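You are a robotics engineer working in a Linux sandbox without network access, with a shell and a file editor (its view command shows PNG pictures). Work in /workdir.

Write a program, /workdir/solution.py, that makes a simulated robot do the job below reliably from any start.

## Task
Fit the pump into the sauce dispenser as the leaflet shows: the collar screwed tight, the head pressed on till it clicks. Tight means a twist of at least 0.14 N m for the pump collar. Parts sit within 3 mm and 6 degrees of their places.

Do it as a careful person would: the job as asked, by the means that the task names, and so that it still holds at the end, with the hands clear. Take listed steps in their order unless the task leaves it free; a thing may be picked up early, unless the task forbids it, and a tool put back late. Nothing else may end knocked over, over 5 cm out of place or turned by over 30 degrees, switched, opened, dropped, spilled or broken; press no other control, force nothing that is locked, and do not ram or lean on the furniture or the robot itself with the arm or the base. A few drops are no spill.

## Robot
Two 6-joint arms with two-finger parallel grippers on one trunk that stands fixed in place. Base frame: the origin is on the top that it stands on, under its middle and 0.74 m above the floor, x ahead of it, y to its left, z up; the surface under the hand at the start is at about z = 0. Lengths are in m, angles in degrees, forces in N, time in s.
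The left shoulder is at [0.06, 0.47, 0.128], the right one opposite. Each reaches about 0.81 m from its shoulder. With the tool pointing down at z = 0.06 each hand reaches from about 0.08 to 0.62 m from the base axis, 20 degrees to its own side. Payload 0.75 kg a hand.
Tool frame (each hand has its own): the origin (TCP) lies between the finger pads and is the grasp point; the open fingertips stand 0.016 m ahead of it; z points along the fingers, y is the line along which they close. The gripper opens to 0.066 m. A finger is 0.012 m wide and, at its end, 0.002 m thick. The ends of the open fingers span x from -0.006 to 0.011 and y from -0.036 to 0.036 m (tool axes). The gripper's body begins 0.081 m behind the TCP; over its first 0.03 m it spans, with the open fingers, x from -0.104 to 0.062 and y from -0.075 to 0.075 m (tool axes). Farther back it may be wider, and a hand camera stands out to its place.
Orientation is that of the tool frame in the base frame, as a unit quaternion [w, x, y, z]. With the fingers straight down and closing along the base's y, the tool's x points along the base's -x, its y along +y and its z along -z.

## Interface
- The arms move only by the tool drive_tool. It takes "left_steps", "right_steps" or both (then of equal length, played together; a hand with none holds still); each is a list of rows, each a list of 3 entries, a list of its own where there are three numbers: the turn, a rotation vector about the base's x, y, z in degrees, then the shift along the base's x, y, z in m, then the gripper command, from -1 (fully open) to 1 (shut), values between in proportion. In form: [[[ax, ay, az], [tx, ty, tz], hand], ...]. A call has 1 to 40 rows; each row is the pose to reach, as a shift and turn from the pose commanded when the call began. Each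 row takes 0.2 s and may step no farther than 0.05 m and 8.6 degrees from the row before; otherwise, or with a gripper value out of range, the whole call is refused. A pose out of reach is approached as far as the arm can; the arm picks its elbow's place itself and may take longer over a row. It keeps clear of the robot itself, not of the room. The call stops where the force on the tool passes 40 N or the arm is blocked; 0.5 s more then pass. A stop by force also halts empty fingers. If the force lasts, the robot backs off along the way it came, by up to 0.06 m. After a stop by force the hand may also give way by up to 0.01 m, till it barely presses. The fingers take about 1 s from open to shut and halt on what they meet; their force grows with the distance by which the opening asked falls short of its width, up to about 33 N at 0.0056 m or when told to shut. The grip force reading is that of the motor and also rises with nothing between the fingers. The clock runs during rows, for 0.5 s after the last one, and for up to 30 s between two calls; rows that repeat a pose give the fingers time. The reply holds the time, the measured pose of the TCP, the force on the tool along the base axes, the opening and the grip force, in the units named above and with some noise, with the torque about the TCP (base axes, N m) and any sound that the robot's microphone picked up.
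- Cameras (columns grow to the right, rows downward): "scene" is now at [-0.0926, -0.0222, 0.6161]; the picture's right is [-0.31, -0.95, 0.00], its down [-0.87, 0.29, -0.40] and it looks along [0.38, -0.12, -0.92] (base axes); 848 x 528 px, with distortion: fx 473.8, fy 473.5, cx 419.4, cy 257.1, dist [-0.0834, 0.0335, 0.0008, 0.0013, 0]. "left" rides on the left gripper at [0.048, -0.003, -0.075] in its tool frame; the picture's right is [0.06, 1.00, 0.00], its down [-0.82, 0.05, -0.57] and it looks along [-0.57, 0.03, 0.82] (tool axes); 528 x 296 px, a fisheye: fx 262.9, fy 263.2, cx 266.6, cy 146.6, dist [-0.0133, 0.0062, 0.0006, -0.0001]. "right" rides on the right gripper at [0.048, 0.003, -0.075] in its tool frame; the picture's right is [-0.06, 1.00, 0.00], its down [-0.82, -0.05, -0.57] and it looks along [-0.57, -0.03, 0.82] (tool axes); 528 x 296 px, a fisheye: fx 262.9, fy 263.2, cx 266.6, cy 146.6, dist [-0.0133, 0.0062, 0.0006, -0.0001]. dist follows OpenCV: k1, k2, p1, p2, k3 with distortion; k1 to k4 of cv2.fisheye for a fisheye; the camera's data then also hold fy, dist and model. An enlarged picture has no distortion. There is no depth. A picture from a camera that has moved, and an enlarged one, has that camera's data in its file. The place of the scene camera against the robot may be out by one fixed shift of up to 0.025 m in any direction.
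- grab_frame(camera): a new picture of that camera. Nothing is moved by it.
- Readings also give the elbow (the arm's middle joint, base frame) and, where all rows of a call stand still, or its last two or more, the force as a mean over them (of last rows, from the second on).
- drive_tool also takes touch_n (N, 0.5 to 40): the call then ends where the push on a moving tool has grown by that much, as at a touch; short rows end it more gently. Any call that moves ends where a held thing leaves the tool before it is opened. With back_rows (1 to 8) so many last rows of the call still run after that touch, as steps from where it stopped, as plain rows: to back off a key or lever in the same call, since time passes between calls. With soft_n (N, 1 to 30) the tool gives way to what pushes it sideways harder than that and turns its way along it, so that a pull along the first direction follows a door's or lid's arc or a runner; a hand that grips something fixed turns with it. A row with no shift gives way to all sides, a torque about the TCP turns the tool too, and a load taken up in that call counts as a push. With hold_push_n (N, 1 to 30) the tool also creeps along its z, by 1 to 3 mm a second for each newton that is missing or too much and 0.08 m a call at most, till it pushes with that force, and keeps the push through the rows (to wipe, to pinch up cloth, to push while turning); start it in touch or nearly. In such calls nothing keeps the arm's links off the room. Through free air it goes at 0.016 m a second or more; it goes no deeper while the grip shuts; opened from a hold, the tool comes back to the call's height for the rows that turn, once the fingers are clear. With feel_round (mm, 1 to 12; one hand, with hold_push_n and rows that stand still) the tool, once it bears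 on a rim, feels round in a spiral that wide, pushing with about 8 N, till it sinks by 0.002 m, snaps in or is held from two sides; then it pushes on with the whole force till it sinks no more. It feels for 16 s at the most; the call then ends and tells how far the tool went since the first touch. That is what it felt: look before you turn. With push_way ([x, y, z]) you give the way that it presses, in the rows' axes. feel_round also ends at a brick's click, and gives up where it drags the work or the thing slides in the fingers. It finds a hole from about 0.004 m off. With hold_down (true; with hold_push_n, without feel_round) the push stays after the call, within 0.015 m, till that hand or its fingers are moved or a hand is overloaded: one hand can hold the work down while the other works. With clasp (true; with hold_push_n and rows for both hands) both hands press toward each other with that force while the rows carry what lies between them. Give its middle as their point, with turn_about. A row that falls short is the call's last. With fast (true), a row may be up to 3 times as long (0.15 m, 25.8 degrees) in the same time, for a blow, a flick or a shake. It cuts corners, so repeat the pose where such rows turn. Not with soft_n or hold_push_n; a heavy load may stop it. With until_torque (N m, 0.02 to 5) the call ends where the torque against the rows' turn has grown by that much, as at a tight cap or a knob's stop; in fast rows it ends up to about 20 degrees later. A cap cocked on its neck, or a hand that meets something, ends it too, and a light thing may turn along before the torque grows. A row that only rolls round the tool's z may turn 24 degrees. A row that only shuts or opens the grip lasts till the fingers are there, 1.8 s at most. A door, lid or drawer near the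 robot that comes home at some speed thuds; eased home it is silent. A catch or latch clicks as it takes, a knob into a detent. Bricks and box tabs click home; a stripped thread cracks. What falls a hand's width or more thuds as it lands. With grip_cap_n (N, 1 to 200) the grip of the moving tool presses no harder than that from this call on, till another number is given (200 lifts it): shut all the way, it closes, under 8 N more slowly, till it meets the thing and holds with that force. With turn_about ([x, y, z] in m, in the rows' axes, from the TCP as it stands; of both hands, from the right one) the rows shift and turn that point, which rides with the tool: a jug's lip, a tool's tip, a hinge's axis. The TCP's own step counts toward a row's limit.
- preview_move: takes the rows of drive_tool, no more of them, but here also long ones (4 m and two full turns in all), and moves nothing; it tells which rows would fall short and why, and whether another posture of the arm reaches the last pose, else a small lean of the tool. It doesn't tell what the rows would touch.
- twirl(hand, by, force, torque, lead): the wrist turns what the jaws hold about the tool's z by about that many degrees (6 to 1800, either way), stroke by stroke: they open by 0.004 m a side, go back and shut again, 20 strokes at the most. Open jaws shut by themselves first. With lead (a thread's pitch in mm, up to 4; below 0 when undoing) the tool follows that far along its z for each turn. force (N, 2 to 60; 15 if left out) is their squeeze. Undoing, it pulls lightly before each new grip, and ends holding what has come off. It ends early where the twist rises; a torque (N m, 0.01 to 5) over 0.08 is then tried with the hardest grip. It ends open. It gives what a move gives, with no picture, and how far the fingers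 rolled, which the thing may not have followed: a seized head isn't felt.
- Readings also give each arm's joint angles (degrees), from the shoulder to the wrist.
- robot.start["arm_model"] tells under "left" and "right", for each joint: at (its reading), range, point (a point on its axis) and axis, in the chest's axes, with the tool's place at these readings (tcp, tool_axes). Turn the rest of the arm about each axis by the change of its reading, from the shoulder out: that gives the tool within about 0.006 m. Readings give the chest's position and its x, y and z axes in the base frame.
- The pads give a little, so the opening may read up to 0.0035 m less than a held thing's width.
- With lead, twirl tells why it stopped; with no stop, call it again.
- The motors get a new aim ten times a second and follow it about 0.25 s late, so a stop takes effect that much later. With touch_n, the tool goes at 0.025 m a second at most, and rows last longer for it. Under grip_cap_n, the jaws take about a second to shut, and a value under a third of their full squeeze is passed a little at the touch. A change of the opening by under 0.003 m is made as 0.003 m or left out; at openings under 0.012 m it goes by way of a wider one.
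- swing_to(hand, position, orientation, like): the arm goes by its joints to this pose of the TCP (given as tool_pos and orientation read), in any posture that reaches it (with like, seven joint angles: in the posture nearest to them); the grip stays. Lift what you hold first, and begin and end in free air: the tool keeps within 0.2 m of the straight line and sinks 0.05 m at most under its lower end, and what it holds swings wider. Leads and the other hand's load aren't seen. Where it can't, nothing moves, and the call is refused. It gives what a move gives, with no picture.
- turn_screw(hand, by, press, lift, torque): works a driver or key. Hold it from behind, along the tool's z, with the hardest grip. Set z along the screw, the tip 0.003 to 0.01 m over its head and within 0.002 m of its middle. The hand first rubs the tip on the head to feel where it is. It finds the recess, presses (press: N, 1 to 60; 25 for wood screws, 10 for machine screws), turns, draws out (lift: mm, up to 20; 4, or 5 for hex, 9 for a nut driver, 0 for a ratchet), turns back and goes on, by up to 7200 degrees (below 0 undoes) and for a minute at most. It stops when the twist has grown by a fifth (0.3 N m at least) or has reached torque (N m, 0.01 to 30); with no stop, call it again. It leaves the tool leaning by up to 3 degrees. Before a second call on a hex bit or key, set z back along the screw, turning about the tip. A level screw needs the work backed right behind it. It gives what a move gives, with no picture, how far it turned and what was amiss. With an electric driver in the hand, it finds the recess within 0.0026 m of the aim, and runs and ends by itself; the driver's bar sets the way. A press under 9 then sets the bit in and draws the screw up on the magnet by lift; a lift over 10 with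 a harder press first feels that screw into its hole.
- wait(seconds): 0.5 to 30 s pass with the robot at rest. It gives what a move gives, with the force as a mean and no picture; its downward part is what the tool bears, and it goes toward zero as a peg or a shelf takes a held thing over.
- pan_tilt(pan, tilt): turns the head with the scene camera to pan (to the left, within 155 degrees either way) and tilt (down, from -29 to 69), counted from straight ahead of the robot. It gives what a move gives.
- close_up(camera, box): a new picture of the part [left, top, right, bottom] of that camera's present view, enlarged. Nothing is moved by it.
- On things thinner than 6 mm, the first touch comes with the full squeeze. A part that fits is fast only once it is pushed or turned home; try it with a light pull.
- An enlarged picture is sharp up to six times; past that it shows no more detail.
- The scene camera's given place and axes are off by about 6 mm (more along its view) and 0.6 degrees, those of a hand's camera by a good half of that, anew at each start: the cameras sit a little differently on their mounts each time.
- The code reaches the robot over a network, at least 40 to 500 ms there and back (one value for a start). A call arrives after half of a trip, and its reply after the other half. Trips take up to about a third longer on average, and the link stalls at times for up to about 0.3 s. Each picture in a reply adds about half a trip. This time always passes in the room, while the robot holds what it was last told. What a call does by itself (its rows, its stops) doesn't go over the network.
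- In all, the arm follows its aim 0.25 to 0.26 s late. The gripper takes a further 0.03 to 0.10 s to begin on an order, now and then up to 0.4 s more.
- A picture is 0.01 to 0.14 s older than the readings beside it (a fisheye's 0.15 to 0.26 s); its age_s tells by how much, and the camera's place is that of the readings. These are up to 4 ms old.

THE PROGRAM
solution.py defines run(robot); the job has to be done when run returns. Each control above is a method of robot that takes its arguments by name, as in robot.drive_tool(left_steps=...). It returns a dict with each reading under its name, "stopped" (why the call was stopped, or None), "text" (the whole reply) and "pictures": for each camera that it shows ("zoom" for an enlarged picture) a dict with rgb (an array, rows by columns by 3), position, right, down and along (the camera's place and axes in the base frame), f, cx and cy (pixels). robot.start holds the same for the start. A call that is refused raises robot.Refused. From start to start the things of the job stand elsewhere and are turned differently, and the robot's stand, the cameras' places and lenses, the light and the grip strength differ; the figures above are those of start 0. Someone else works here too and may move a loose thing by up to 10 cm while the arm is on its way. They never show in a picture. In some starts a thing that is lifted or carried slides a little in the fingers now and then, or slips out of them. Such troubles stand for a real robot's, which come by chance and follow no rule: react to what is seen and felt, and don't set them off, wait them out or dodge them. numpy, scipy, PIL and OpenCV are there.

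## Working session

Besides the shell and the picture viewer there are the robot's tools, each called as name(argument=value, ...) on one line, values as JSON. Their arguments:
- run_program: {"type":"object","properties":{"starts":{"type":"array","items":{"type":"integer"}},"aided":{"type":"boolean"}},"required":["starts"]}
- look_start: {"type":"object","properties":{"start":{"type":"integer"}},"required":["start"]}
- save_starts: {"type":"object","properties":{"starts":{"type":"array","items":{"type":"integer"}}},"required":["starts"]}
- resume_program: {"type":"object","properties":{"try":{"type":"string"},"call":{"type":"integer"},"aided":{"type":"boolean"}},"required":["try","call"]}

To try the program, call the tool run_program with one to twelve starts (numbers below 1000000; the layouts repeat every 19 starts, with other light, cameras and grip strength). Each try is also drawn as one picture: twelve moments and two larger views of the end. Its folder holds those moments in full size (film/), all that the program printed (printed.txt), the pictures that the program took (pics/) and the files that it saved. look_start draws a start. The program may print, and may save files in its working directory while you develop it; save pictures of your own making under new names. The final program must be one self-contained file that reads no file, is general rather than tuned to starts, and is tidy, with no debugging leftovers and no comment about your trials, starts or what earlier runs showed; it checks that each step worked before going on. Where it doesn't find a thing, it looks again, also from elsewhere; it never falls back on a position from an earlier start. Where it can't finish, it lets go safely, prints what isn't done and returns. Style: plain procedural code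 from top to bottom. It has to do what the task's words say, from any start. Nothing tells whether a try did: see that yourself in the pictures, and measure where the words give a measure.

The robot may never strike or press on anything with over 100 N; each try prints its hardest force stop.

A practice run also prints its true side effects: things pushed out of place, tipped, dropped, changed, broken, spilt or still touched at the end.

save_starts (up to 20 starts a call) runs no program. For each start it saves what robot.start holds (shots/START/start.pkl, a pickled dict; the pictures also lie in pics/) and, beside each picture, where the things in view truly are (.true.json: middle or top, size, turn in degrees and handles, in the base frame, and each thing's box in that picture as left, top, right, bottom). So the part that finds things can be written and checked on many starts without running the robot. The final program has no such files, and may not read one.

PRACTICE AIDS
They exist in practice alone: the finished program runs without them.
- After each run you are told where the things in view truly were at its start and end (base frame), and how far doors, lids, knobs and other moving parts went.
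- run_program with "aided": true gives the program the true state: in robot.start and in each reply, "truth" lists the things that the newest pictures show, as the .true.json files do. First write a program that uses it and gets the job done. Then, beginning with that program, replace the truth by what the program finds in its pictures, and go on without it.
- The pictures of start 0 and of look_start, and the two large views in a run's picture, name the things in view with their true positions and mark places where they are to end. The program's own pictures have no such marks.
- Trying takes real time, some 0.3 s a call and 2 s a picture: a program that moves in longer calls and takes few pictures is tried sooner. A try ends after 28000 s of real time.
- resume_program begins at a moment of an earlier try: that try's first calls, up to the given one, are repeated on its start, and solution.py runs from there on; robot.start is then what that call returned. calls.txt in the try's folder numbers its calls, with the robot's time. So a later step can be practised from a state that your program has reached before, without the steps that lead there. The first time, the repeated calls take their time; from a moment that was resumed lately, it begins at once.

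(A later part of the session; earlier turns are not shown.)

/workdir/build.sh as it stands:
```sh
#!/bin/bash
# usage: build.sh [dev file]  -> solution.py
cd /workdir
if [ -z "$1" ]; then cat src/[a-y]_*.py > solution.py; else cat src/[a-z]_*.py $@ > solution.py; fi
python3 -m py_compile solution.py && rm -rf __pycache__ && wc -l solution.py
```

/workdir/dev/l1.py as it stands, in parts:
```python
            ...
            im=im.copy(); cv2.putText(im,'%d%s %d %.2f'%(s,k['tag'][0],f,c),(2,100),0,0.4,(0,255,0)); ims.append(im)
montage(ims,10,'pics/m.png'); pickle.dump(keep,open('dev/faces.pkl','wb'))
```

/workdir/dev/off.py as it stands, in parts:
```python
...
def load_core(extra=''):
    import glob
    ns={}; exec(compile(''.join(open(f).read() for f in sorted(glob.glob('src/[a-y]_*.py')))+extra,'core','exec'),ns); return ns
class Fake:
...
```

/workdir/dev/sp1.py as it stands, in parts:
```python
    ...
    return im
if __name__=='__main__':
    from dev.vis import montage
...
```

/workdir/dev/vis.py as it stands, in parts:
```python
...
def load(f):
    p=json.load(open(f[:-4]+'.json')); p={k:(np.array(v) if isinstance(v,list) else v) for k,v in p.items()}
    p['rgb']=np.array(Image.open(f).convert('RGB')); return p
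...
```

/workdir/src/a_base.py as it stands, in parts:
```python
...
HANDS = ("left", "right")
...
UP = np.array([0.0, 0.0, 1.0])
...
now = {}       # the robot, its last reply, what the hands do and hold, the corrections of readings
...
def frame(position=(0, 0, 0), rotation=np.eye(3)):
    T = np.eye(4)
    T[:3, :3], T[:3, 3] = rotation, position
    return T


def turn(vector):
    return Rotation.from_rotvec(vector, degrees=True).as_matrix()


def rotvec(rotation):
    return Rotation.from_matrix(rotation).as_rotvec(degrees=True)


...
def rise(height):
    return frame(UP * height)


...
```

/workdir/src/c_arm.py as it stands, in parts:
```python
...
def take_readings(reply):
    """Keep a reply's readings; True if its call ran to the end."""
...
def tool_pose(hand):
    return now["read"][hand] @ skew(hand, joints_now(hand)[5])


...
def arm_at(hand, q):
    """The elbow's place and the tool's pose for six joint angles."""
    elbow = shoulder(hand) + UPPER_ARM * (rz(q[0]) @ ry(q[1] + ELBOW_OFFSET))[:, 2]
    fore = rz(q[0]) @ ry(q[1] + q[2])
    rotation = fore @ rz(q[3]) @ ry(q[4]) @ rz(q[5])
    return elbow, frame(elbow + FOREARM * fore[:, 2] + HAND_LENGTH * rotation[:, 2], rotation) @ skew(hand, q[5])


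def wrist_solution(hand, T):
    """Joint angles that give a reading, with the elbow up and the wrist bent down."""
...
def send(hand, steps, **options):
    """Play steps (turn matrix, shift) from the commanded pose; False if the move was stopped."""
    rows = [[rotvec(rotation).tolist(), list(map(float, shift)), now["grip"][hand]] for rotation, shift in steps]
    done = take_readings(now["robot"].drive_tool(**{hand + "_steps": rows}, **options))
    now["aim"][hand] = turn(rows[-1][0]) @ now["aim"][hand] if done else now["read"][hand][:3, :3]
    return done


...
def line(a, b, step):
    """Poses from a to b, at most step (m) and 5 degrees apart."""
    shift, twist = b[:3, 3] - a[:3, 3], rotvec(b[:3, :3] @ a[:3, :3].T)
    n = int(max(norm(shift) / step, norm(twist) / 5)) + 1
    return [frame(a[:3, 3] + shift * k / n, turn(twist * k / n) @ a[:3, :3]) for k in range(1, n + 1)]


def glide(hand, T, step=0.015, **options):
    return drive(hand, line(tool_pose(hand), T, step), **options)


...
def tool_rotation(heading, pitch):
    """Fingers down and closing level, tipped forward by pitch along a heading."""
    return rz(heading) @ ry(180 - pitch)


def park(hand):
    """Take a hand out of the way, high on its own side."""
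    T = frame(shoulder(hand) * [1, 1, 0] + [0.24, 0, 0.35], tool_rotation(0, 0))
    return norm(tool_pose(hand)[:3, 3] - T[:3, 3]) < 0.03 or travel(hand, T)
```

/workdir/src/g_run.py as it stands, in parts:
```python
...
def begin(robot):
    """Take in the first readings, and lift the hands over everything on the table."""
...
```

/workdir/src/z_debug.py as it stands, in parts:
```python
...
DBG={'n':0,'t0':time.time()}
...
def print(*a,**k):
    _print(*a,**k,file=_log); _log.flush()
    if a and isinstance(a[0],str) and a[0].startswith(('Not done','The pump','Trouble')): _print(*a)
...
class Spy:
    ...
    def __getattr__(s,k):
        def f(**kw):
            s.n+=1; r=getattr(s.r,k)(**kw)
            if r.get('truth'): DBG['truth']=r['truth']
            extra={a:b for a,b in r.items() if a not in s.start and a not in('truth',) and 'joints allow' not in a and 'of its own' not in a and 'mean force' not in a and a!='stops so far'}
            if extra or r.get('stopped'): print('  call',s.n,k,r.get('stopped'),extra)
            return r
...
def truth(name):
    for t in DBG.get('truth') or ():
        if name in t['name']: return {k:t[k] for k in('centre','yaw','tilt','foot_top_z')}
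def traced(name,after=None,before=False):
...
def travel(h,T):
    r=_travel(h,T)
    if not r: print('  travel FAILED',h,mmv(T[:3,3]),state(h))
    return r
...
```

```bash
cd /workdir; for s in 1 3; do echo == $s; grep -v "m#" runs/023_start$s/log.txt | sed "s/'foot_top_z'/z/; s/'centre'/c/; s/skew.*\] p / p /; s/TRUTH.*//" | cut -c1-200 | head -70; done; head runs/023_start2/log.txt | cut -c1-200
```

```text
== 1
  call 2 drive_tool None {'left hand out of reach, approached as far as the arm can': 'row 2 (row 2: joint 5 at its end (1 is at the shoulder); short by 0.005 m and 0.0 degrees)'}
  < attempt [] (True, '')
> fit_part ['barrel'] call 9 t=12 real=29
  < survey [] {'leaflet': [598.1, 185.7, 0.0, -88], 'dispenser': [320.9, 12.8, 0.0, -87], 'block': [333.1, 195.3, 0.0, -104], 'collar': [199.5, -372.7, 0.0, 0], 'head': [323.2, -99.2, 0.0, -41], 'barr
> take ['barrel'] call 18 t=12 real=61
  < plans ['barrel'] [(np.float64(2.5), 'left', 25, [-34.0, -4.0, 121.0, 3.0, 38.0, -6.0])]
> check_hand ['left'] call 18 t=12 real=62
  < see_dispenser ['left', 0.03]   p [284.4, 61.0, 269.3] F [-5.4, 10.7, -5.2] tw -0.006 w 66.0/0 q6 0
  < close_in ['barrel', 'left'] err [-2.0, -0.5, -0.6] [0.  0.7 0.2] p [387.7, 254.4, 113.0] F [-3.0, 3.6, -0.1] tw 0.088 w 30.8/33 q6 3
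> set_in ['barrel'] call 32 t=48 real=113
  < see_dispenser ['left', 0.025] rel [-36.4, -20.3, 147.3] tilt [-0.7 -0.8] yaw 60.1  p [295.3, 51.7, 261.7] F [-4.9, 9.5, -7.6] tw 0.033 w 30.6/33 q6 2 
  < see_dispenser ['left', 0.005] rel [1.5, 1.2, 126.3] tilt [0.2 0.1] yaw 60.3  p [320.5, 13.2, 240.8] F [2.6, -6.7, 4.5] tw -0.039 w 30.6/33 q6 1 
  < see_dispenser ['left', 0.005] rel [0.3, -0.3, 126.3] tilt [-0.  0.] yaw 59.9  p [318.9, 14.9, 240.7] F [4.0, -8.1, -0.9] tw -0.019 w 30.6/33 q6 1 
  < see_dispenser ['left', 0.005] rel [-2.2, -1.3, 85.7] tilt [0.4 0.3] yaw 59.9  p [318.4, 16.3, 200.0] F [-5.0, 7.8, -2.5] tw -0.022 w 30.6/33 q6 1 
  < see_dispenser ['left', 0.005] rel [0.6, 0.2, 84.2] tilt [-0.2 -0.1] yaw 60.3  p [319.3, 14.7, 198.5] F [1.4, -2.4, 4.5] tw 0.040 w 30.6/33 q6 2 
  < see_dispenser ['left', 0.005] rel [0.5, -0.5, 67.2] tilt [0.2 0.4] yaw 59.7  p [319.1, 14.4, 181.7] F [0.1, 1.7, 15.1] tw -0.030 w 30.6/32 q6 1 
Trouble: the barrel does not go in.
> back_off [] call 58 t=82 real=216
> fit_part ['barrel'] call 59 t=86 real=224
  < survey [] {'leaflet': [598.1, 185.7, 0.0, -88], 'dispenser': [321.0, 12.8, 0.0, -87], 'block': [331.5, 195.7, 0.0, -103], 'collar': [199.5, -372.6, 0.0, 0], 'head': [323.2, -99.2, 0.0, -41], 'plun
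> set_in ['barrel'] call 68 t=90 real=264
  < see_dispenser ['left', 0.025] rel [-30.5, -21.7, 123.4] tilt [-5.8 -3.5] yaw 59.2  p [288.0, 56.2, 247.5] F [-5.1, 9.3, -3.8] tw 0.028 w 30.6/33 q6 1 
  < see_dispenser ['left', 0.005] rel [0.1, -0.1, 127.6] tilt [0.  0.6] yaw 59.8  p [320.6, 14.4, 252.8] F [2.6, -5.5, 4.7] tw 0.027 w 30.6/33 q6 0 
  < see_dispenser ['left', 0.005] rel [-0.1, -1.7, 82.7] tilt [0.5 0.3] yaw 59.9  p [318.6, 13.5, 207.7] F [1.1, -1.5, -5.0] tw -0.031 w 30.6/32 q6 1 
  < see_dispenser ['left', 0.005] rel [-0.5, 0.9, 87.2] tilt [-0.3 -0.3] yaw 60.3  p [319.8, 15.5, 212.2] F [-1.7, 4.9, -4.0] tw 0.004 w 30.6/33 q6 1 
  < see_dispenser ['left', 0.005] rel [1.8, -0.8, 84.8] tilt [-0.2  0.2] yaw 60.0  p [319.2, 13.2, 209.9] F [0.7, -2.0, 3.6] tw -0.039 w 30.6/33 q6 1 
  < see_dispenser ['left', 0.005] rel [-1.8, -0.0, 80.8] tilt [0.5 0. ] yaw 60.0  p [319.5, 15.2, 205.9] F [-3.4, 6.4, -5.3] tw 0.005 w 30.6/32 q6 1 
  < see_dispenser ['left', 0.005] rel [0.2, -0.9, 83.2] tilt [0.1 0.1] yaw 60.0  p [319.0, 14.1, 208.3] F [-0.4, 2.1, -3.9] tw 0.038 w 30.6/33 q6 1 
  < see_dispenser ['left', 0.005] rel [-0.2, -0.5, 61.7] tilt [0.2 0.3] yaw 60.0  p [319.4, 14.4, 187.0] F [6.9, -13.8, 4.1] tw -0.002 w 30.6/32 q6 1 
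  < see_dispenser ['left', 0.005] rel [-1.4, -0.8, 32.3] tilt [0.3 0.2] yaw 60.4  p [319.8, 14.8, 156.6] F [6.1, -11.4, 3.7] tw 0.018 w 30.6/33 q6 1 
> let_go ['left', 'barrel'] call 109 t=151 real=436
> check_seated ['left', 'barrel'] call 112 t=158 real=451
  < see_dispenser ['left', 0.015]   p [312.2, 29.6, 198.0] F [-0.3, 1.3, -6.0] tw 0.080 w 66.0/0 q6 1
  < see_part ['left', 'barrel', 28] ('rel [-0.3, -0.2, 28.2] tilt [-0. -0.] yaw 0.0', {c: [0.321, 0.011, 0.084], 'yaw': 157.0, 'tilt': 0, z: [0.028, 0.14]})
  < attempt ['barrel'] (True, '')
> fit_part ['spring'] call 114 t=158 real=456
  < survey [] {'leaflet': [598.1, 185.7, 0.0, -88], 'dispenser': [321.1, 12.4, 0.0, -87], 'block': [331.5, 195.7, 0.0, -103], 'collar': [199.5, -372.6, 0.0, 0], 'head': [323.2, -99.2, 0.0, -41], 'plun
> take ['spring'] call 123 t=165 real=486
  < plans ['spring'] [(np.float64(5.8), 'left', 25, [-41.0, 2.0, 125.0, -15.0, 32.0, 33.0])]
> check_hand ['left'] call 123 t=165 real=487
  < see_dispenser ['left', 0.03]   p [287.2, 59.6, 268.0] F [-7.0, 11.8, -6.9] tw -0.007 w 66.0/0 q6 -3
  < close_in ['spring', 'left'] err [2.0, -0.2, -1.7] [0.6 0.3 0. ] p [333.9, 190.4, 64.4] F [-3.4, 3.7, -0.3] tw 0.041 w 18.4/33 q6 -30
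> set_in ['spring'] call 138 t=196 real=538
  < see_dispenser ['left', 0.025] rel [-37.9, -20.2, 163.9] tilt [-0.2 -0.9] yaw -14.5  p [298.0, 49.1, 203.2] F [-5.9, 9.0, -3.1] tw 0.068 w 18.4/33 q6 3 
  < see_dispenser ['left', 0.005] rel [-0.1, 0.9, 146.0] tilt [ 0.4 -0. ] yaw -15.0  p [321.9, 11.5, 185.0] F [-6.4, 10.8, -5.8] tw -0.004 w 18.4/33 q6 2 
  < see_dispenser ['left', 0.005] rel [-0.3, -0.2, 142.8] tilt [ 0.3 -0.1] yaw -15.1  p [321.3, 10.9, 181.5] F [5.6, -10.1, 3.3] tw 0.027 w 18.4/33 q6 2 
  < see_dispenser ['left', 0.005] rel [-0.4, -0.3, 145.7] tilt [ 0.1 -0. ] yaw -14.8  p [321.5, 10.7, 184.4] F [-3.0, 4.0, -4.9] tw -0.034 w 18.4/33 q6 2 
  < see_dispenser ['left', 0.005] rel [1.1, 0.3, 141.7] tilt [-0.4 -0.3] yaw -14.9  p [322.0, 9.4, 180.7] F [3.4, -7.0, 4.4] tw -0.038 w 18.4/33 q6 2 
Trouble: the spring does not go in.
> back_off [] call 154 t=217 real=600
> fit_part ['spring'] call 155 t=219 real=604
  < survey [] {'leaflet': [598.1, 185.7, 0.0, -88], 'dispenser': [321.0, 12.5, 0.0, -87], 'block': [331.2, 196.0, 0.0, -103], 'collar': [199.5, -372.6, 0.0, 0], 'head': [323.3, -99.2, 0.0, -41], 'plun
> set_in ['spring'] call 163 t=224 real=642
  < see_dispenser ['left', 0.025] rel [-40.4, -27.9, 158.8] tilt [0.5 1.2] yaw -15.5  p [293.0, 48.9, 197.4] F [0.7, -2.0, 3.8] tw 0.032 w 18.4/33 q6 1 
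  < see_dispenser ['left', 0.005] rel [1.5, -0.4, 145.7] tilt [-0.2  0.5] yaw -14.9  p [322.0, 8.7, 184.4] F [-1.8, 3.3, 0.7] tw 0.007 w 18.4/33 q6 2 
  < see_dispenser ['left', 0.005] rel [0.4, -0.5, 144.2] tilt [ 0.2 -0.4] yaw -14.9  p [321.5, 9.4, 182.7] F [2.6, -3.1, -1.7] tw 0.015 w 18.4/33 q6 2 
  < see_dispenser ['left', 0.005] rel [1.0, -1.3, 137.7] tilt [-0.1 -0.2] yaw -15.4  p [320.4, 9.2, 176.6] F [4.2, -7.3, 4.5] tw -0.034 w 18.4/33 q6 1 
  < see_dispenser ['left', 0.005] rel [-0.0, -0.8, 127.7] tilt [-0.1  0.2] yaw -15.0  p [321.2, 10.3, 166.5] F [0.6, -4.0, 3.8] tw 0.025 w 18.4/33 q6 2 
> let_go ['left', 'spring'] call 181 t=256 real=727
> check_seated ['left', 'spring'] call 184 t=262 real=741
  < see_dispenser ['left', 0.015]   p [307.2, 32.0, 230.6] F [-8.0, 12.0, -5.6] tw 0.018 w 66.0/0 q6 -3
  < see_part ['left', 'spring', 76] (None, {c: [0.32, 0.011, 0.096], 'yaw': -98.0, 'tilt': 0, z: [0.076, 0.116]})
Trouble: the spring is not to be seen in its place.
> back_off [] call 187 t=264 real=747
> fit_part ['spring'] call 189 t=269 real=753
  < survey [] {'leaflet': [598.1, 185.7, 0.0, -88], 'dispenser': [321.4, 12.2, 0.0, -87], 'block': [331.2, 196.0, 0.0, -103], 'collar': [199.5, -372.6, 0.0, 0], 'head': [323.2, -99.2, 0.0, -41], 'plun
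> take ['spring'] call 203 t=273 real=794
  < plans ['spring'] []
Trouble: neither hand can bring the spring to the dispenser.
> back_off [] call 210 t=294 real=820
== 3
  call 2 drive_tool None {'left hand out of reach, approached as far as the arm can': 'row 1 (row 1: joint 5 at its end (1 is at the shoulder); short by 0.003 m and 0.0 degrees)'}
  < attempt [] (True, '')
> fit_part ['barrel'] call 9 t=10 real=21
  < survey [] {'leaflet': [529.5, 184.4, 0.0, -97], 'dispenser': [201.5, -80.1, 0.0, -23], 'block': [309.5, 144.6, 0.0, -66], 'collar': [348.2, -256.8, 0.0, 0], 'head': [368.6, -361.9, 0.0, -16], 'bar
> take ['barrel'] call 18 t=10 real=52
  < plans ['barrel'] [(np.float64(2.5), 'left', 25, [-40.0, -18.0, 135.0, -3.0, 38.0, 7.0])]
> check_hand ['left'] call 18 t=10 real=52
  < see_dispenser ['left', 0.03]   p [182.4, 3.6, 253.2] F [-2.7, 12.1, -4.1] tw 0.009 w 65.9/0 q6 1
  < close_in ['barrel', 'left'] err [-0.9, 0.3, 1.0] [-0.1  0.1 -0.1] p [294.7, 268.3, 117.3] F [0.1, -0.8, -0.6] tw -0.033 w 30.7/33 q6 -10
> set_in ['barrel'] call 45 t=48 real=117
  < see_dispenser ['left', 0.025] rel [-29.8, 31.2, 145.2] tilt [-0.6 -0.1] yaw 0.3  p [182.9, -35.6, 261.9] F [-2.7, 13.2, -6.5] tw -0.016 w 30.7/33 q6 10 
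  < see_dispenser ['left', 0.005] rel [-0.7, -1.9, 126.9] tilt [ 0.5 -0.3] yaw -0.1  p [198.9, -78.6, 243.7] F [0.5, 1.0, -1.6] tw 0.029 w 30.7/32 q6 7 
  < see_dispenser ['left', 0.005] rel [-0.8, 0.2, 126.7] tilt [ 0.2 -0.1] yaw -0.3  p [199.4, -76.0, 243.5] F [-0.5, 0.1, -5.6] tw 0.017 w 30.7/33 q6 7 
  < see_dispenser ['left', 0.005] rel [-0.5, -0.5, 129.5] tilt [0.1 0.3] yaw -0.0  p [199.5, -75.9, 246.2] F [2.6, -16.1, 3.0] tw -0.031 w 30.7/33 q6 8 
  < see_dispenser ['left', 0.005] rel [-1.2, -0.6, 90.6] tilt [-0.3  0.4] yaw -0.1  p [198.4, -75.4, 207.2] F [-1.4, 12.8, -6.1] tw -0.004 w 30.7/33 q6 8 
  < see_dispenser ['left', 0.005] rel [0.6, 1.8, 83.1] tilt [ 0.  -0.2] yaw -0.4  p [201.0, -75.3, 199.8] F [-0.9, 6.0, -0.9] tw 0.036 w 30.7/33 q6 8 
  < see_dispenser ['left', 0.005] rel [-1.1, 0.5, 82.7] tilt [ 0.1 -0.3] yaw -0.1  p [199.0, -76.0, 199.4] F [-2.2, 8.2, -1.3] tw 0.033 w 30.7/33 q6 8 
  < see_dispenser ['left', 0.005] rel [-0.7, 1.8, 81.2] tilt [ 0.4 -0.4] yaw 0.0  p [200.3, -75.3, 198.0] F [-1.8, 5.0, -4.4] tw 0.025 w 30.7/33 q6 8 
  < see_dispenser ['left', 0.005] rel [-0.3, 0.2, 82.0] tilt [ 0.2 -0. ] yaw -0.0  p [200.0, -76.2, 198.8] F [4.9, -17.1, 2.8] tw -0.032 w 30.7/33 q6 8 
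  < see_dispenser ['left', 0.005] rel [0.4, 0.1, 64.0] tilt [-0.8  0.2] yaw 0.0  p [198.9, -75.4, 180.7] F [4.3, -17.3, 3.0] tw 0.025 w 30.7/33 q6 9 
  < see_dispenser ['left', 0.005] rel [1.9, -1.9, 39.9] tilt [-1.3  1.1] yaw -0.0  p [199.1, -75.5, 156.8] F [1.7, -9.0, 3.1] tw 0.006 w 30.7/33 q6 9 
Trouble: the barrel does not go in.
> back_off [] call 96 t=95 real=257
> fit_part ['barrel'] call 97 t=99 real=267
  < survey [] {'leaflet': [529.5, 184.3, 0.0, -97], 'dispenser': [200.8, -80.2, 0.0, -23], 'block': [309.5, 144.6, 0.0, -66], 'collar': [348.2, -256.8, 0.0, 0], 'head': [368.5, -361.8, 0.0, -16], 'plu
> set_in ['barrel'] call 106 t=104 real=302
  < see_dispenser ['left', 0.025] rel [-40.8, 37.6, 134.1] tilt [ 1.7 -1.4] yaw -0.0  p [178.4, -29.6, 252.6] F [-1.7, 12.3, -5.5] tw -0.023 w 30.4/33 q6 8 
  < see_dispenser ['left', 0.005] rel [-1.8, 0.6, 122.4] tilt [ 0.6 -0.7] yaw 0.1  p [198.3, -77.0, 240.7] F [2.6, -14.9, 3.6] tw 0.017 w 30.4/33 q6 7 
  < see_dispenser ['left', 0.005] rel [0.2, 1.0, 129.1] tilt [ 0. -0.] yaw -0.0  p [199.8, -75.5, 247.4] F [1.6, -6.2, 1.5] tw 0.028 w 30.4/33 q6 6 
  < see_dispenser ['left', 0.005] rel [-0.8, 0.3, 130.6] tilt [0.2 0.1] yaw -0.1  p [199.0, -75.6, 248.8] F [-0.4, 8.2, -7.0] tw -0.003 w 30.4/33 q6 7 
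  < see_dispenser ['left', 0.005] rel [-2.9, -0.2, 83.6] tilt [ 0.1 -0.1] yaw -0.6  p [196.8, -75.8, 201.8] F [-0.1, -3.1, -5.1] tw -0.041 w 30.4/33 q6 7 
  < see_dispenser ['left', 0.005] rel [-1.9, 2.4, 85.0] tilt [ 0.4 -0.2] yaw 0.2  p [199.0, -74.1, 203.1] F [-0.9, 6.2, -4.2] tw 0.049 w 30.4/33 q6 8 
  < see_dispenser ['left', 0.005] rel [0.3, -0.5, 85.6] tilt [-0.   0.3] yaw 0.2  p [199.6, -76.4, 203.7] F [1.5, -2.3, 3.7] tw 0.001 w 30.4/33 q6 8 
  < see_dispenser ['left', 0.005] rel [0.3, -0.3, 65.0] tilt [-0.2 -0.1] yaw 0.2  p [198.7, -76.5, 183.3] F [0.8, -1.0, 5.1] tw 0.027 w 30.4/33 q6 8 
  < see_dispenser ['left', 0.005] rel [-0.4, 1.2, 30.8] tilt [-0.1 -0.7] yaw -0.4  p [198.9, -76.9, 148.6] F [-0.4, -1.7, 5.1] tw -0.091 w 30.4/32 q6 8 
> let_go ['left', 'barrel'] call 148 t=148 real=442
> check_seated ['left', 'barrel'] call 151 t=154 real=454
  < see_dispenser ['left', 0.015]   p [192.4, -57.7, 175.2] F [2.4, -8.4, -2.8] tw -0.023 w 65.6/0 q6 8
  < see_part ['left', 'barrel', 28] ('rel [-0.1, 0.1, 28.1] tilt [-0.3  0.2] yaw -0.0', {c: [0.2, -0.08, 0.084], 'yaw': 148.0, 'tilt': 0, z: [0.028, 0.14]})
  < attempt ['barrel'] (True, '')
> fit_part ['spring'] call 153 t=154 real=458
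  < survey [] {'leaflet': [529.5, 184.3, 0.0, -97], 'dispenser': [200.9, -80.2, 0.0, -23], 'block': [309.5, 144.6, 0.0, -66], 'collar': [348.2, -256.8, 0.0, 0], 'head': [368.5, -361.8, 0.0, -16], 'plu
> take ['spring'] call 162 t=160 real=484
  < plans ['spring'] [(np.float64(5.8), 'left', 25, [-57.0, 5.0, 121.0, 16.0, 31.0, -31.0])]
> check_hand ['left'] call 162 t=160 real=484
  < see_dispenser ['left', 0.03]   p [173.1, 4.6, 258.7] F [-2.7, 10.7, -5.0] tw -0.002 w 65.6/0 q6 -1
  < close_in ['spring', 'left'] err [0.3, 0.0, -1.5] [ 0.2  0.1 -0.2] p [313.3, 148.2, 67.5] F [-1.2, 2.1, 0.9] tw 0.010 w 18.6/33 q6 30
> set_in ['spring'] call 178 t=183 real=527
  < see_dispenser ['left', 0.025] rel [-29.9, 30.7, 165.2] tilt [-1.   0.6] yaw -75.3  p [184.2, -38.2, 203.7] F [-2.0, 12.7, -4.4] tw 0.026 w 18.6/33 q6 9 
  < see_dispenser ['left', 0.005] rel [-0.4, 0.2, 145.6] tilt [ 0.5 -0.7] yaw -75.1  p [200.1, -79.1, 184.2] F [-2.0, 6.8, -3.2] tw -0.057 w 18.6/33 q6 8 
  < see_dispenser ['left', 0.005] rel [-0.1, -0.6, 129.9] tilt [ 0.8 -0.1] yaw -74.8  p [200.2, -79.5, 168.6] F [2.7, -12.2, 2.6] tw 0.023 w 18.6/33 q6 8 
  < see_dispenser ['left', 0.005] rel [0.7, 0.3, 118.2] tilt [ 0.1 -0.5] yaw -74.8  p [200.5, -78.6, 157.3] F [3.8, -15.5, 2.2] tw 0.010 w 18.6/33 q6 9 
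> let_go ['left', 'spring'] call 190 t=196 real=563
> check_seated ['left', 'spring'] call 193 t=201 real=572
  < see_dispenser ['left', 0.015]   p [195.3, -56.3, 237.0] F [-4.3, 17.9, -8.4] tw 0.055 w 65.6/0 q6 -1
  < see_part ['left', 'spring', 76] (None, {c: [0.199, -0.08, 0.096], 'yaw': -105.0, 'tilt': 0, z: [0.076, 0.116]})
Trouble: the spring is not to be seen in its place.
> back_off [] call 196 t=202 real=578
> fit_part ['spring'] call 198 t=206 real=582
  < survey [] {'leaflet': [529.5, 184.3, 0.0, -97], 'dispenser': [201.3, -79.9, 0.0, -23], 'block': [309.0, 145.4, 0.0, -66], 'collar': [348.2, -256.8, 0.0, 0], 'head': [368.5, -361.8, 0.0, -16], 'plu
> take ['spring'] call 212 t=210 real=616
  < plans ['spring'] []
Trouble: neither hand can bring the spring to the dispenser.
> back_off [] call 219 t=220 real=632
> fit_part ['spring'] call 220 t=224 real=635
  < survey [] {'leaflet': [529.5, 184.3, 0.0, -97], 'dispenser': [201.2, -80.0, 0.0, -23], 'block': [309.1, 145.3, 0.0, -66], 'collar': [348.2, -256.8, 0.0, 0], 'head': [368.5, -361.8, 0.0, -16], 'plu
> take ['spring'] call 235 t=226 real=668
  < plans ['spring'] []
Trouble: neither hand can bring the spring to the dispenser.
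> back_off [] call 235 t=226 real=669
    m#1 left othe q 0.89 d [-2.8, -1.1, 3.2] rot [-0.1, 0.2, 0.1] t=0 (0.7s)
    m#2 right othe q 0.84 d [-0.9, -0.3, -2.0] rot [-0.2, 0.1, 0.2] t=5 (0.6s)
    m#3 scene othe q 0.37 d [-2.6, -23.2, -21.8] rot [0.0, -0.0, -0.0] t=11 (0.2s)
Trouble: the scene camera does not show the foot of its mast.
> back_off [] call 9 t=11 real=24
    m#4 left othe q 0.85 d [-0.1, -0.2, 0.1] rot [-0.1, 0.1, 0.0] t=12 (0.6s)
    m#5 right othe q 0.88 d [0.0, 0.2, 0.5] rot [0.0, 0.1, 0.1] t=14 (0.5s)
    m#6 scene othe q 0.37 d [-2.6, -23.2, -22.0] rot [0.0, -0.0, -0.0] t=16 (0.2s)
Trouble: the scene camera does not show the foot of its mast.
> back_off [] call 17 t=16 real=39
```

```bash
cd /workdir; grep -l "soft_n\|feel_round\|hold_push" dev/*.py; grep -n "soft_n\|feel_round\|hold_push" dev/*.py | cut -c1-220; cat dev/explib.py | head -60; for f in dev/e[0-9]*.py; do echo "--- $f"; head -3 $f | cut -c1-200; done; ls runs
```

```text
dev/e6.py
dev/e6.py:18:    drive(hand,[tool_pose(hand)]*10,hold_push_n=5); show('pushed',hand); peek('collar','plunger')
import numpy as np, json, pickle, time
from scipy.spatial.transform import Rotation as Rot
np.set_printoptions(precision=4,suppress=True,linewidth=200)
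DOWN=np.diag([-1.,1,-1])
def rz(a): return Rot.from_euler('z',a,degrees=True).as_matrix()
def rv(v): return Rot.from_rotvec(v,degrees=True).as_matrix()
def vr(R): return Rot.from_matrix(R).as_rotvec(degrees=True)
S={}
def init(robot):
    S['robot']=robot; S['r']=robot.start; S['g']={'left':-1,'right':-1}
def pose(h,r=None):
    r=r or S['r']; q=r[h+'_orientation']
    return np.array(r[h+'_tool_pos']),Rot.from_quat([q[1],q[2],q[3],q[0]]).as_matrix()
def shift(h,d,w=(0,0,0),step=0.03,astep=6,hold=0,g=None,**kw):
    d=np.array(d,float); w=np.array(w,float)
    if g is not None: S['g'][h]=g
    n=int(max(1,np.ceil(np.linalg.norm(d)/step),np.ceil(np.linalg.norm(w)/astep)))
    rows=[[(w*(i+1)/n).tolist(),(d*(i+1)/n).tolist(),S['g'][h]] for i in range(n)]
    rows+=[rows[-1]]*hold
    S['r']=S['robot'].drive_tool(**{h+'_steps':rows},**kw)
    return S['r']
def goto(h,p,R,n=1,verbose=False,**kw):
    for i in range(n):
        p0,R0=pose(h)
        r=shift(h,np.array(p)-p0,vr(R@R0.T),**kw)
        p1,R1=pose(h)
        if verbose: print(' err mm',(p1-p)*1e3,'deg',vr(R1@R.T),'F',r[h+'_contact_force'],r['stopped'],r['time'])
    return r
def truth(name,r=None):
    for t in (r or S['robot'].start)['truth']:
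        if name in t['name']: return t
import cv2
def pix(pic,P):
    d=np.atleast_2d(P)-pic['position']; c=np.stack([d@pic['right'],d@pic['down'],d@pic['along']],1)
    x=c[:,:2]/c[:,2:]; r=np.linalg.norm(x,axis=1,keepdims=True)+1e-9
    k=pic.get('dist')
    if k is not None:
        if pic['model']=='fisheye':
            t=np.arctan(r); x=x/r*t*(1+k[0]*t**2+k[1]*t**4)
        else: x=x*(1+k[0]*r**2+k[1]*r**4)
    return x*pic['f']+[pic['cx'],pic['cy']]
def zoom(cam,P,rad):
    robot=S['robot']
    if cam=='scene': pic=S.get('scene') or robot.start['pictures']['scene']
    else:
        p0,R0=pose(cam,robot.start); p1,R1=pose(cam); pic=dict(robot.start['pictures'][cam]); T=R1@R0.T
        pic['position']=p1+T@(pic['position']-p0)
        for k in ('right','down','along'): pic[k]=T@pic[k]
    u=pix(pic,np.array(P))[0]; h=rad*pic['f']/np.linalg.norm(P-pic['position'])
    H,W=pic['rgb'].shape[:2]
    b=[max(0,u[0]-h),max(0,u[1]-h),min(W,u[0]+h),min(H,u[1]+h)]
    return robot.close_up(camera=cam,box=[int(round(x)) for x in b])['pictures']['zoom']
def tool(head,pitch):
    return rz(head)@rv([0,-pitch,0])@DOWN
SH={'left':np.array([0.06,0.47,0.128]),'right':np.array([0.06,-0.47,0.128])}
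def heading(h,p):
    d=np.array(p)-SH[h]; return np.degrees(np.arctan2(d[1],d[0]))
def log(tag,h):
    r=S['r']; print('LOG',json.dumps({'tag':tag,'h':h,'q':r[h+'_joint angles'],'p':r[h+'_tool_pos'],'o':r[h+'_orientation'],'F':r[h+'_contact_force'],'w':r[h+'_gripper_width'],'st':r['stopped']}))
L1,AL,L2,L3=0.30594,11.31,0.3,0.1997
--- dev/e1.py
def run(robot):
    init(robot)
    d=np.array(truth('dispenser')['centre'])
--- dev/e10.py
def run(robot):
    robot=begin_aided(robot,15); things['dispenser']=frame([0.237,-0.032,0],rz(-92))
    hand='right'; now['grip'][hand]=1.0
--- dev/e2.py
def run(robot):
    init(robot)
    d=np.array(truth('dispenser')['centre']); b=np.array(truth('barrel')['centre']); s=np.array(truth('spring')['centre']);pl=np.array(truth('plunger')['centre'])
--- dev/e3.py
def view(h,name,z,pitch,back,dyaw=0,box=None,rad=0.05,zc=None):
    c=np.array(truth(name,S['r'])['centre']); c[2]=z
    R=tool(heading(h,c)+dyaw,pitch)
--- dev/e4.py
def run(robot):
    init(robot); t=time.time()
    h='left'
--- dev/e5.py
def rel(hand,held,seat):
    D=inv(seat)@tool_pose(hand)@held
    print('   rel',mmv(D[:3,3]),'tilt',(np.degrees(D[:2,2])).round(1),'F',now['reply'][hand+'_contact_force'],'w',opening(hand))
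--- dev/e6.py
def run(robot):
    robot=begin_aided(robot,15)
    for n,z in (('barrel',28),('spring',76),('plunger',116)): fitted[n]=rise(z*MM); things.pop(n,None)
--- dev/e7.py
def roll(hand,angle,step=20,lead=0,**kw):
    n=int(np.ceil(abs(angle)/step)); z=now['aim'][hand][:,2]
    return send(hand,[(turn(z*angle*k/n),-UP*lead*MM*angle*k/n/360) for k in range(1,n+1)],**kw)
--- dev/e8.py
def roll(hand,angle,step=20,lead=0,**kw):
    n=int(np.ceil(abs(angle)/step)); z=now['aim'][hand][:,2]
    return send(hand,[(turn(z*angle*k/n),-UP*lead*MM*angle*k/n/360) for k in range(1,n+1)],**kw)
--- dev/e9.py
def run(robot):
    robot=begin_aided(robot,15)
    for n,z in (('barrel',28),('spring',76),('plunger',116),('collar',105.7)): fitted[n]=rise(z*MM); things.pop(n,None)
002_start1
003_start12
004_start0
005_start14
005_start4
006_start14
007_start14
007_start3
008_start3
009_start11
009_start15
010_start11
010_start15
011_start15
012_start15
013_start15
014_start15
015_start15
016_start15
017_start15
018_start15
019_start15
020_start0
020_start1
020_start2
020_start3
020_start4
020_start5
020_start6
020_start7
020_start8
020_start9
021_start10
021_start11
021_start12
021_start13
021_start14
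021_start15
021_start16
021_start17
021_start18
022_start0
022_start1
022_start2
023_start0
023_start1
023_start2
023_start3
```

```bash
cd /workdir; python3 - <<'E'
p='src/z_debug.py'; s=open(p).read()
s=s.replace('''            if r.get('truth'): DBG['truth']=r['truth']
''','''            if r.get('truth'): DBG['truth']=r['truth']
            with open('calls.pkl','ab') as out: pickle.dump((s.n,k,kw,{a:b for a,b in r.items() if a!='pictures'}),out)
''')
open(p,'w').write(s)
E
cat > dev/i1.py <<'E'

def run(robot):
    robot=Spy(robot); begin(robot); hand='left'
    for h in HANDS: glide(h, rise(max(0, 0.31 - tool_pose(h)[2, 3])) @ tool_pose(h), 0.03)
    park('right')
    travel(hand, frame([0.25,0.0,0.26],tool_rotation(-65,25)))
    I=np.eye(3)
    for axis in (np.array([0.9,0.42,0]),np.array([0.42,-0.9,0]),UP):
        for s,n in ((1,16),(-1,24),(1,14)):
            for i in range(n): send(hand,[(I,axis*s*0.0012)])
        take_readings(robot.wait(seconds=2))
    for s,n in ((-1,8),(1,8)):
        for i in range(n): send(hand,[(I,UP*s*0.008)])
    for axis in np.eye(3):
        for s,n in ((1,6),(-1,9),(1,5)):
            for i in range(n): send(hand,[(turn(axis*s*0.6),np.zeros(3))])
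E
./build.sh dev/i1.py
```

```text
1456 solution.py
```

run_program(starts=[0,1,3], aided=true)

```text
start 0: the program ran to its end; ended at 202 s after 245 calls; force stops 0; side effects: none; picture: runs/024_start0/film.png
truly, at the start (base frame, m): sauce dispenser middle [0.205, -0.024, 0.06], turned -114.0 degrees; pump barrel middle [0.296, 0.135, 0.056], turned -8.0 degrees; pump spring middle [0.136, 0.194, 0.046], turned -64.0 degrees; pump plunger middle [0.162, 0.14, 0.055], turned -64.0 degrees; pump collar middle [0.17, -0.195, 0.019], turned 84.0 degrees; pump head middle [0.075, -0.256, 0.012], turned -94.0 degrees; pump leaflet middle [0.469, 0.251, 0.133], turned -80.0 degrees; pump parts block middle [0.136, 0.194, 0.018], turned -64.0 degrees
truly, at the end (base frame, m): sauce dispenser middle [0.205, -0.024, 0.06], turned -114.0 degrees; pump barrel middle [0.296, 0.135, 0.056], turned -8.0 degrees; pump spring middle [0.136, 0.194, 0.046], turned -64.0 degrees; pump plunger middle [0.162, 0.14, 0.055], turned -64.0 degrees; pump collar middle [0.17, -0.195, 0.019], turned 84.0 degrees; pump head middle [0.075, -0.256, 0.012], turned -94.0 degrees; pump parts block middle [0.136, 0.194, 0.018], turned -64.0 degrees; pump leaflet middle [0.469, 0.251, 0.133], turned -80.0 degrees

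start 1: the program ran to its end; ended at 290 s after 245 calls; force stops 0; side effects: none; picture: runs/024_start1/film.png
truly, at the start (base frame, m): sauce dispenser middle [0.321, 0.011, 0.06], turned -87.0 degrees; pump barrel middle [0.391, 0.254, 0.056], turned 174.0 degrees; pump spring middle [0.335, 0.194, 0.046], turned -105.0 degrees; pump plunger middle [0.32, 0.136, 0.055], turned -105.0 degrees; pump collar middle [0.197, -0.374, 0.019], turned 153.0 degrees; pump head middle [0.304, -0.121, 0.012], turned -43.0 degrees; pump parts block middle [0.335, 0.194, 0.018], turned -105.0 degrees; pump leaflet middle [0.601, 0.182, 0.133], turned -90.0 degrees
truly, at the end (base frame, m): sauce dispenser middle [0.321, 0.011, 0.06], turned -87.0 degrees; pump barrel middle [0.391, 0.254, 0.056], turned 174.0 degrees; pump spring middle [0.335, 0.194, 0.046], turned -105.0 degrees; pump plunger middle [0.32, 0.136, 0.055], turned -105.0 degrees; pump collar middle [0.197, -0.374, 0.019], turned 153.0 degrees; pump head middle [0.304, -0.121, 0.012], turned -43.0 degrees; pump parts block middle [0.335, 0.194, 0.018], turned -105.0 degrees; pump leaflet middle [0.601, 0.182, 0.133], turned -90.0 degrees

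start 3: the program ran to its end; ended at 208 s after 245 calls; force stops 0; side effects: none; picture: runs/024_start3/film.png
truly, at the start (base frame, m): sauce dispenser middle [0.2, -0.08, 0.06], turned 157.0 degrees; pump barrel middle [0.296, 0.26, 0.056], turned 175.0 degrees; pump spring middle [0.309, 0.144, 0.046], turned -66.0 degrees; pump plunger middle [0.333, 0.089, 0.055], turned -66.0 degrees; pump collar middle [0.345, -0.256, 0.019], turned 42.0 degrees; pump head middle [0.356, -0.386, 0.012], turned -18.0 degrees; pump parts block middle [0.309, 0.144, 0.018], turned -66.0 degrees; pump leaflet middle [0.529, 0.182, 0.133], turned -97.0 degrees
truly, at the end (base frame, m): sauce dispenser middle [0.2, -0.08, 0.06], turned 157.0 degrees; pump barrel middle [0.296, 0.26, 0.056], turned 175.0 degrees; pump spring middle [0.309, 0.144, 0.046], turned -66.0 degrees; pump plunger middle [0.333, 0.089, 0.055], turned -66.0 degrees; pump collar middle [0.345, -0.256, 0.019], turned 42.0 degrees; pump head middle [0.356, -0.386, 0.012], turned -18.0 degrees; pump parts block middle [0.309, 0.144, 0.018], turned -66.0 degrees; pump leaflet middle [0.529, 0.182, 0.133], turned -97.0 degrees
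```

```bash
cd /workdir; cat > dev/i2.py <<'E'
from dev.off import *
ns=load_core(); globals().update(ns); np.set_printoptions(precision=2,suppress=True,linewidth=200)
def calls(run):
    out=[]
    with open(f'runs/{run}/calls.pkl','rb') as f:
        while True:
            try: out.append(pickle.load(f))
            except EOFError: return out
def readpose(r,h):
    w,x,y,z=r[h+'_orientation']; return frame(r[h+'_tool_pos'],Rotation.from_quat([x,y,z,w]).as_matrix())
def series(run,h='left'):
    s=int(run.split('start')[1]); d=pickle.load(open(f'shots/{s%19}/start.pkl','rb')); now['robot']=Fake(d)
    C=readpose(d,h); out=[]
    for n,k,kw,r in calls(run):
        if k=='drive_tool' and h+'_steps' in kw:
            row=kw[h+'_steps'][-1]; C=frame(C[:3,3]+row[1],turn(row[0])@C[:3,:3])
            if r['stopped']: C=readpose(r,h)
        if h+'_tool_pos' in r: out.append((n,C.copy(),readpose(r,h),r))
    return out
if __name__=='__main__':
    import matplotlib; matplotlib.use('Agg'); import matplotlib.pyplot as plt
    S=series(sys.argv[1])[4:]
    qc=np.array([wrist_solution('left',c) for n,c,m,r in S]); qm=np.array([wrist_solution('left',m) for n,c,m,r in S])
    fig,ax=plt.subplots(9,1,figsize=(15,16))
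    for j in range(6): ax[j].plot(qc[:,j],'.-',qm[:,j],'.-'); ax[j].grid(); ax[j].set_ylabel('q%d'%(j+1))
    A=np.array([[0.9,0.42,0],[0.42,-0.9,0],[0,0,1]])
    for j in range(3): ax[6+j].plot([A[j]@c[:3,3]*1e3 for n,c,m,r in S],'.-',[A[j]@m[:3,3]*1e3 for n,c,m,r in S],'.-'); ax[6+j].grid()
    plt.tight_layout(); plt.savefig('pics/m.png',dpi=80)
E
python3 -c "import matplotlib; print(matplotlib.__version__)"; python3 -m dev.i2 024_start0
```

```text
Traceback (most recent call last):
  File "<string>", line 1, in <module>
    import matplotlib; print(matplotlib.__version__)
    ^^^^^^^^^^^^^^^^^
ModuleNotFoundError: No module named 'matplotlib'
Traceback (most recent call last):
  File "/workdir/dev/i2.py", line 21, in <module>
    import matplotlib; matplotlib.use('Agg'); import matplotlib.pyplot as plt
    ^^^^^^^^^^^^^^^^^
ModuleNotFoundError: No module named 'matplotlib'
```

```bash
cd /workdir; cat > dev/plot.py <<'E'
import numpy as np, cv2
COL=[(200,60,0),(0,0,220),(0,150,0),(0,140,255),(160,0,160)]
def plot(panels,out='pics/m.png',W=1400,H=130):
    ims=[]
    for name,ys in panels:
        im=np.full((H,W,3),255,np.uint8); a=np.concatenate([np.ravel(y) for y in ys]); lo,hi=np.nanmin(a),np.nanmax(a)+1e-9
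        n=len(ys[0])
        for x in range(0,n,10): cv2.line(im,(int(60+x*(W-70)/n),0),(int(60+x*(W-70)/n),H),(225,225,225))
        for c,y in zip(COL,ys):
            p=np.column_stack([60+np.arange(len(y))*(W-70)/n,H-6-(np.array(y)-lo)/(hi-lo)*(H-12)]).astype(np.int32)
            cv2.polylines(im,[p],False,c,1,cv2.LINE_AA)
            for q in p: cv2.circle(im,tuple(q.tolist()),1,c,-1)
        for t,yy in (('%.2f'%hi,12),(name,H//2),('%.2f'%lo,H-4)): cv2.putText(im,t,(2,yy),0,0.4,(0,0,0),1,cv2.LINE_AA)
        im[-1]=0; ims.append(im)
    cv2.imwrite(out,np.vstack(ims))
E
python3 - <<'E'
s=open('/workdir/dev/i2.py').read()
s=s[:s.index("if __name__")]+'''if __name__=='__main__':
    from dev.plot import plot
    S=series(sys.argv[1])[4:]
    S=S[:166]
    qc=np.array([wrist_solution('left',c) for n,c,m,r in S]); qm=np.array([wrist_solution('left',m) for n,c,m,r in S])
    A=np.array([[0.9,0.42,0],[0.42,-0.9,0],[0,0,1]])
    plot([('q%d'%(j+1),[qc[:,j],qm[:,j]]) for j in range(6)]+[('p%d'%j,[[A[j]@c[:3,3]*1e3 for n,c,m,r in S],[A[j]@m[:3,3]*1e3 for n,c,m,r in S]]) for j in range(3)])
'''
open('/workdir/dev/i2.py','w').write(s)
E
python3 -m dev.i2 024_start0
```

```text
(no output)
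```

View /workdir/pics/m.png

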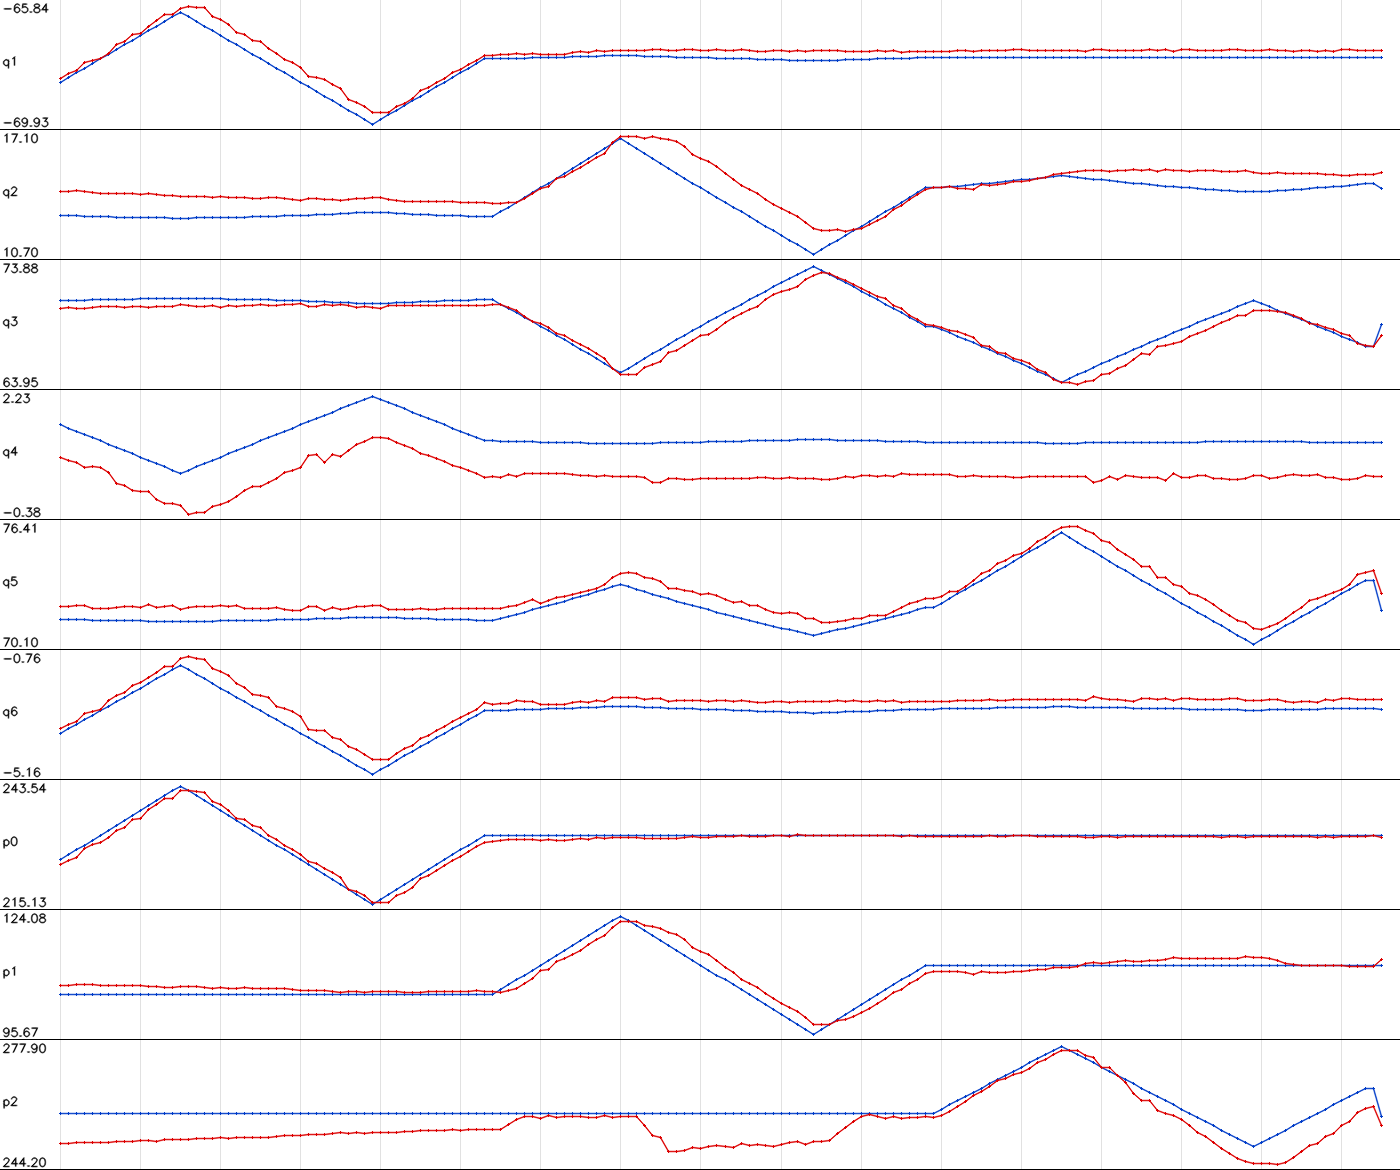

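```bash
cd /workdir; cat > dev/i3.py <<'E'
from dev.i2 import *
from dev.plot import plot
def jac(q,h='left'):
    now['skew']={h:np.eye(4)}
    T=arm_at(h,q)[1]; J=[]
    for e in np.eye(6):
        U=arm_at(h,q+e*0.01)[1]; J.append(np.r_[U[:3,3]-T[:3,3],np.radians(rotvec(U[:3,:3]@T[:3,:3].T))]/np.radians(0.01))
    return np.array(J)
if __name__=='__main__':
    P=[[] for _ in range(12)]
    for run in ('024_start0','024_start1','024_start3'):
        S=series(run)[4:]
        qc=np.array([wrist_solution('left',c) for n,c,m,r in S]); qm=np.array([wrist_solution('left',m) for n,c,m,r in S])
        tau=np.array([jac(q)@np.r_[r['left_contact_force'],r['left_ft_torque']] for q,(n,c,m,r) in zip(qm,S)])
        for j in range(6):
            P[j].append(qc[:,j]-qm[:,j]); P[6+j].append(tau[:,j])
            k=np.polyfit(qc[:,j]-qm[:,j],tau[:,j],1); print(run,j+1,'Nm/deg',k,'res',np.std(tau[:,j]-np.polyval(k,qc[:,j]-qm[:,j])).round(3),'lag',np.percentile(qc[:,j]-qm[:,j],[3,97]),'tau',np.percentile(tau[:,j],[3,97]))
    plot([('lag%d'%(j+1),P[j]) for j in range(6)]+[('tau%d'%(j+1),P[6+j]) for j in range(6)],H=105)
E
python3 -m dev.i3
```

```text
024_start0 1 Nm/deg [-0.89 -0.31] res 0.253 lag [-0.56 -0.09] tau [-0.55  0.49]
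024_start0 2 Nm/deg [1.19 1.26] res 1.026 lag [-1.65  0.2 ] tau [-1.51  2.32]
024_start0 3 Nm/deg [-6.76  2.26] res 1.33 lag [-0.4   1.01] tau [-4.68  4.58]
024_start0 4 Nm/deg [ 0.07 -0.07] res 0.093 lag [0.66 1.18] tau [-0.18  0.16]
024_start0 5 Nm/deg [6.6  3.54] res 1.427 lag [-0.97 -0.17] tau [-3.45  2.92]
024_start0 6 Nm/deg [0.01 0.01] res 0.024 lag [-0.84 -0.16] tau [-0.04  0.05]
024_start1 1 Nm/deg [-0.96 -0.46] res 0.275 lag [-0.72 -0.21] tau [-0.62  0.53]
024_start1 2 Nm/deg [1.27 0.5 ] res 1.072 lag [-0.95  0.68] tau [-1.67  2.47]
024_start1 3 Nm/deg [-7.08 -9.64] res 1.436 lag [-2.05 -0.68] tau [-4.59  4.44]
024_start1 4 Nm/deg [ 0.01 -0.02] res 0.1 lag [1.02 1.66] tau [-0.18  0.2 ]
024_start1 5 Nm/deg [ 6.32 -4.58] res 1.393 lag [0.25 1.09] tau [-3.33  2.83]
024_start1 6 Nm/deg [-0.01 -0.01] res 0.02 lag [-0.96 -0.34] tau [-0.04  0.04]
024_start3 1 Nm/deg [-0.83 -0.44] res 0.274 lag [-0.8 -0.3] tau [-0.54  0.57]
024_start3 2 Nm/deg [ 0.67 -0.19] res 1.144 lag [-0.06  2.12] tau [-1.59  2.4 ]
024_start3 3 Nm/deg [ -3.98 -30.48] res 2.074 lag [-8.73 -6.66] tau [-4.57  4.58]
024_start3 4 Nm/deg [-0.02  0.03] res 0.108 lag [1.15 1.67] tau [-0.17  0.2 ]
024_start3 5 Nm/deg [  4.94 -29.02] res 1.641 lag [5.23 6.39] tau [-3.45  2.95]
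024_start3 6 Nm/deg [0.02 0.02] res 0.021 lag [-1.17 -0.44] tau [-0.04  0.04]
```

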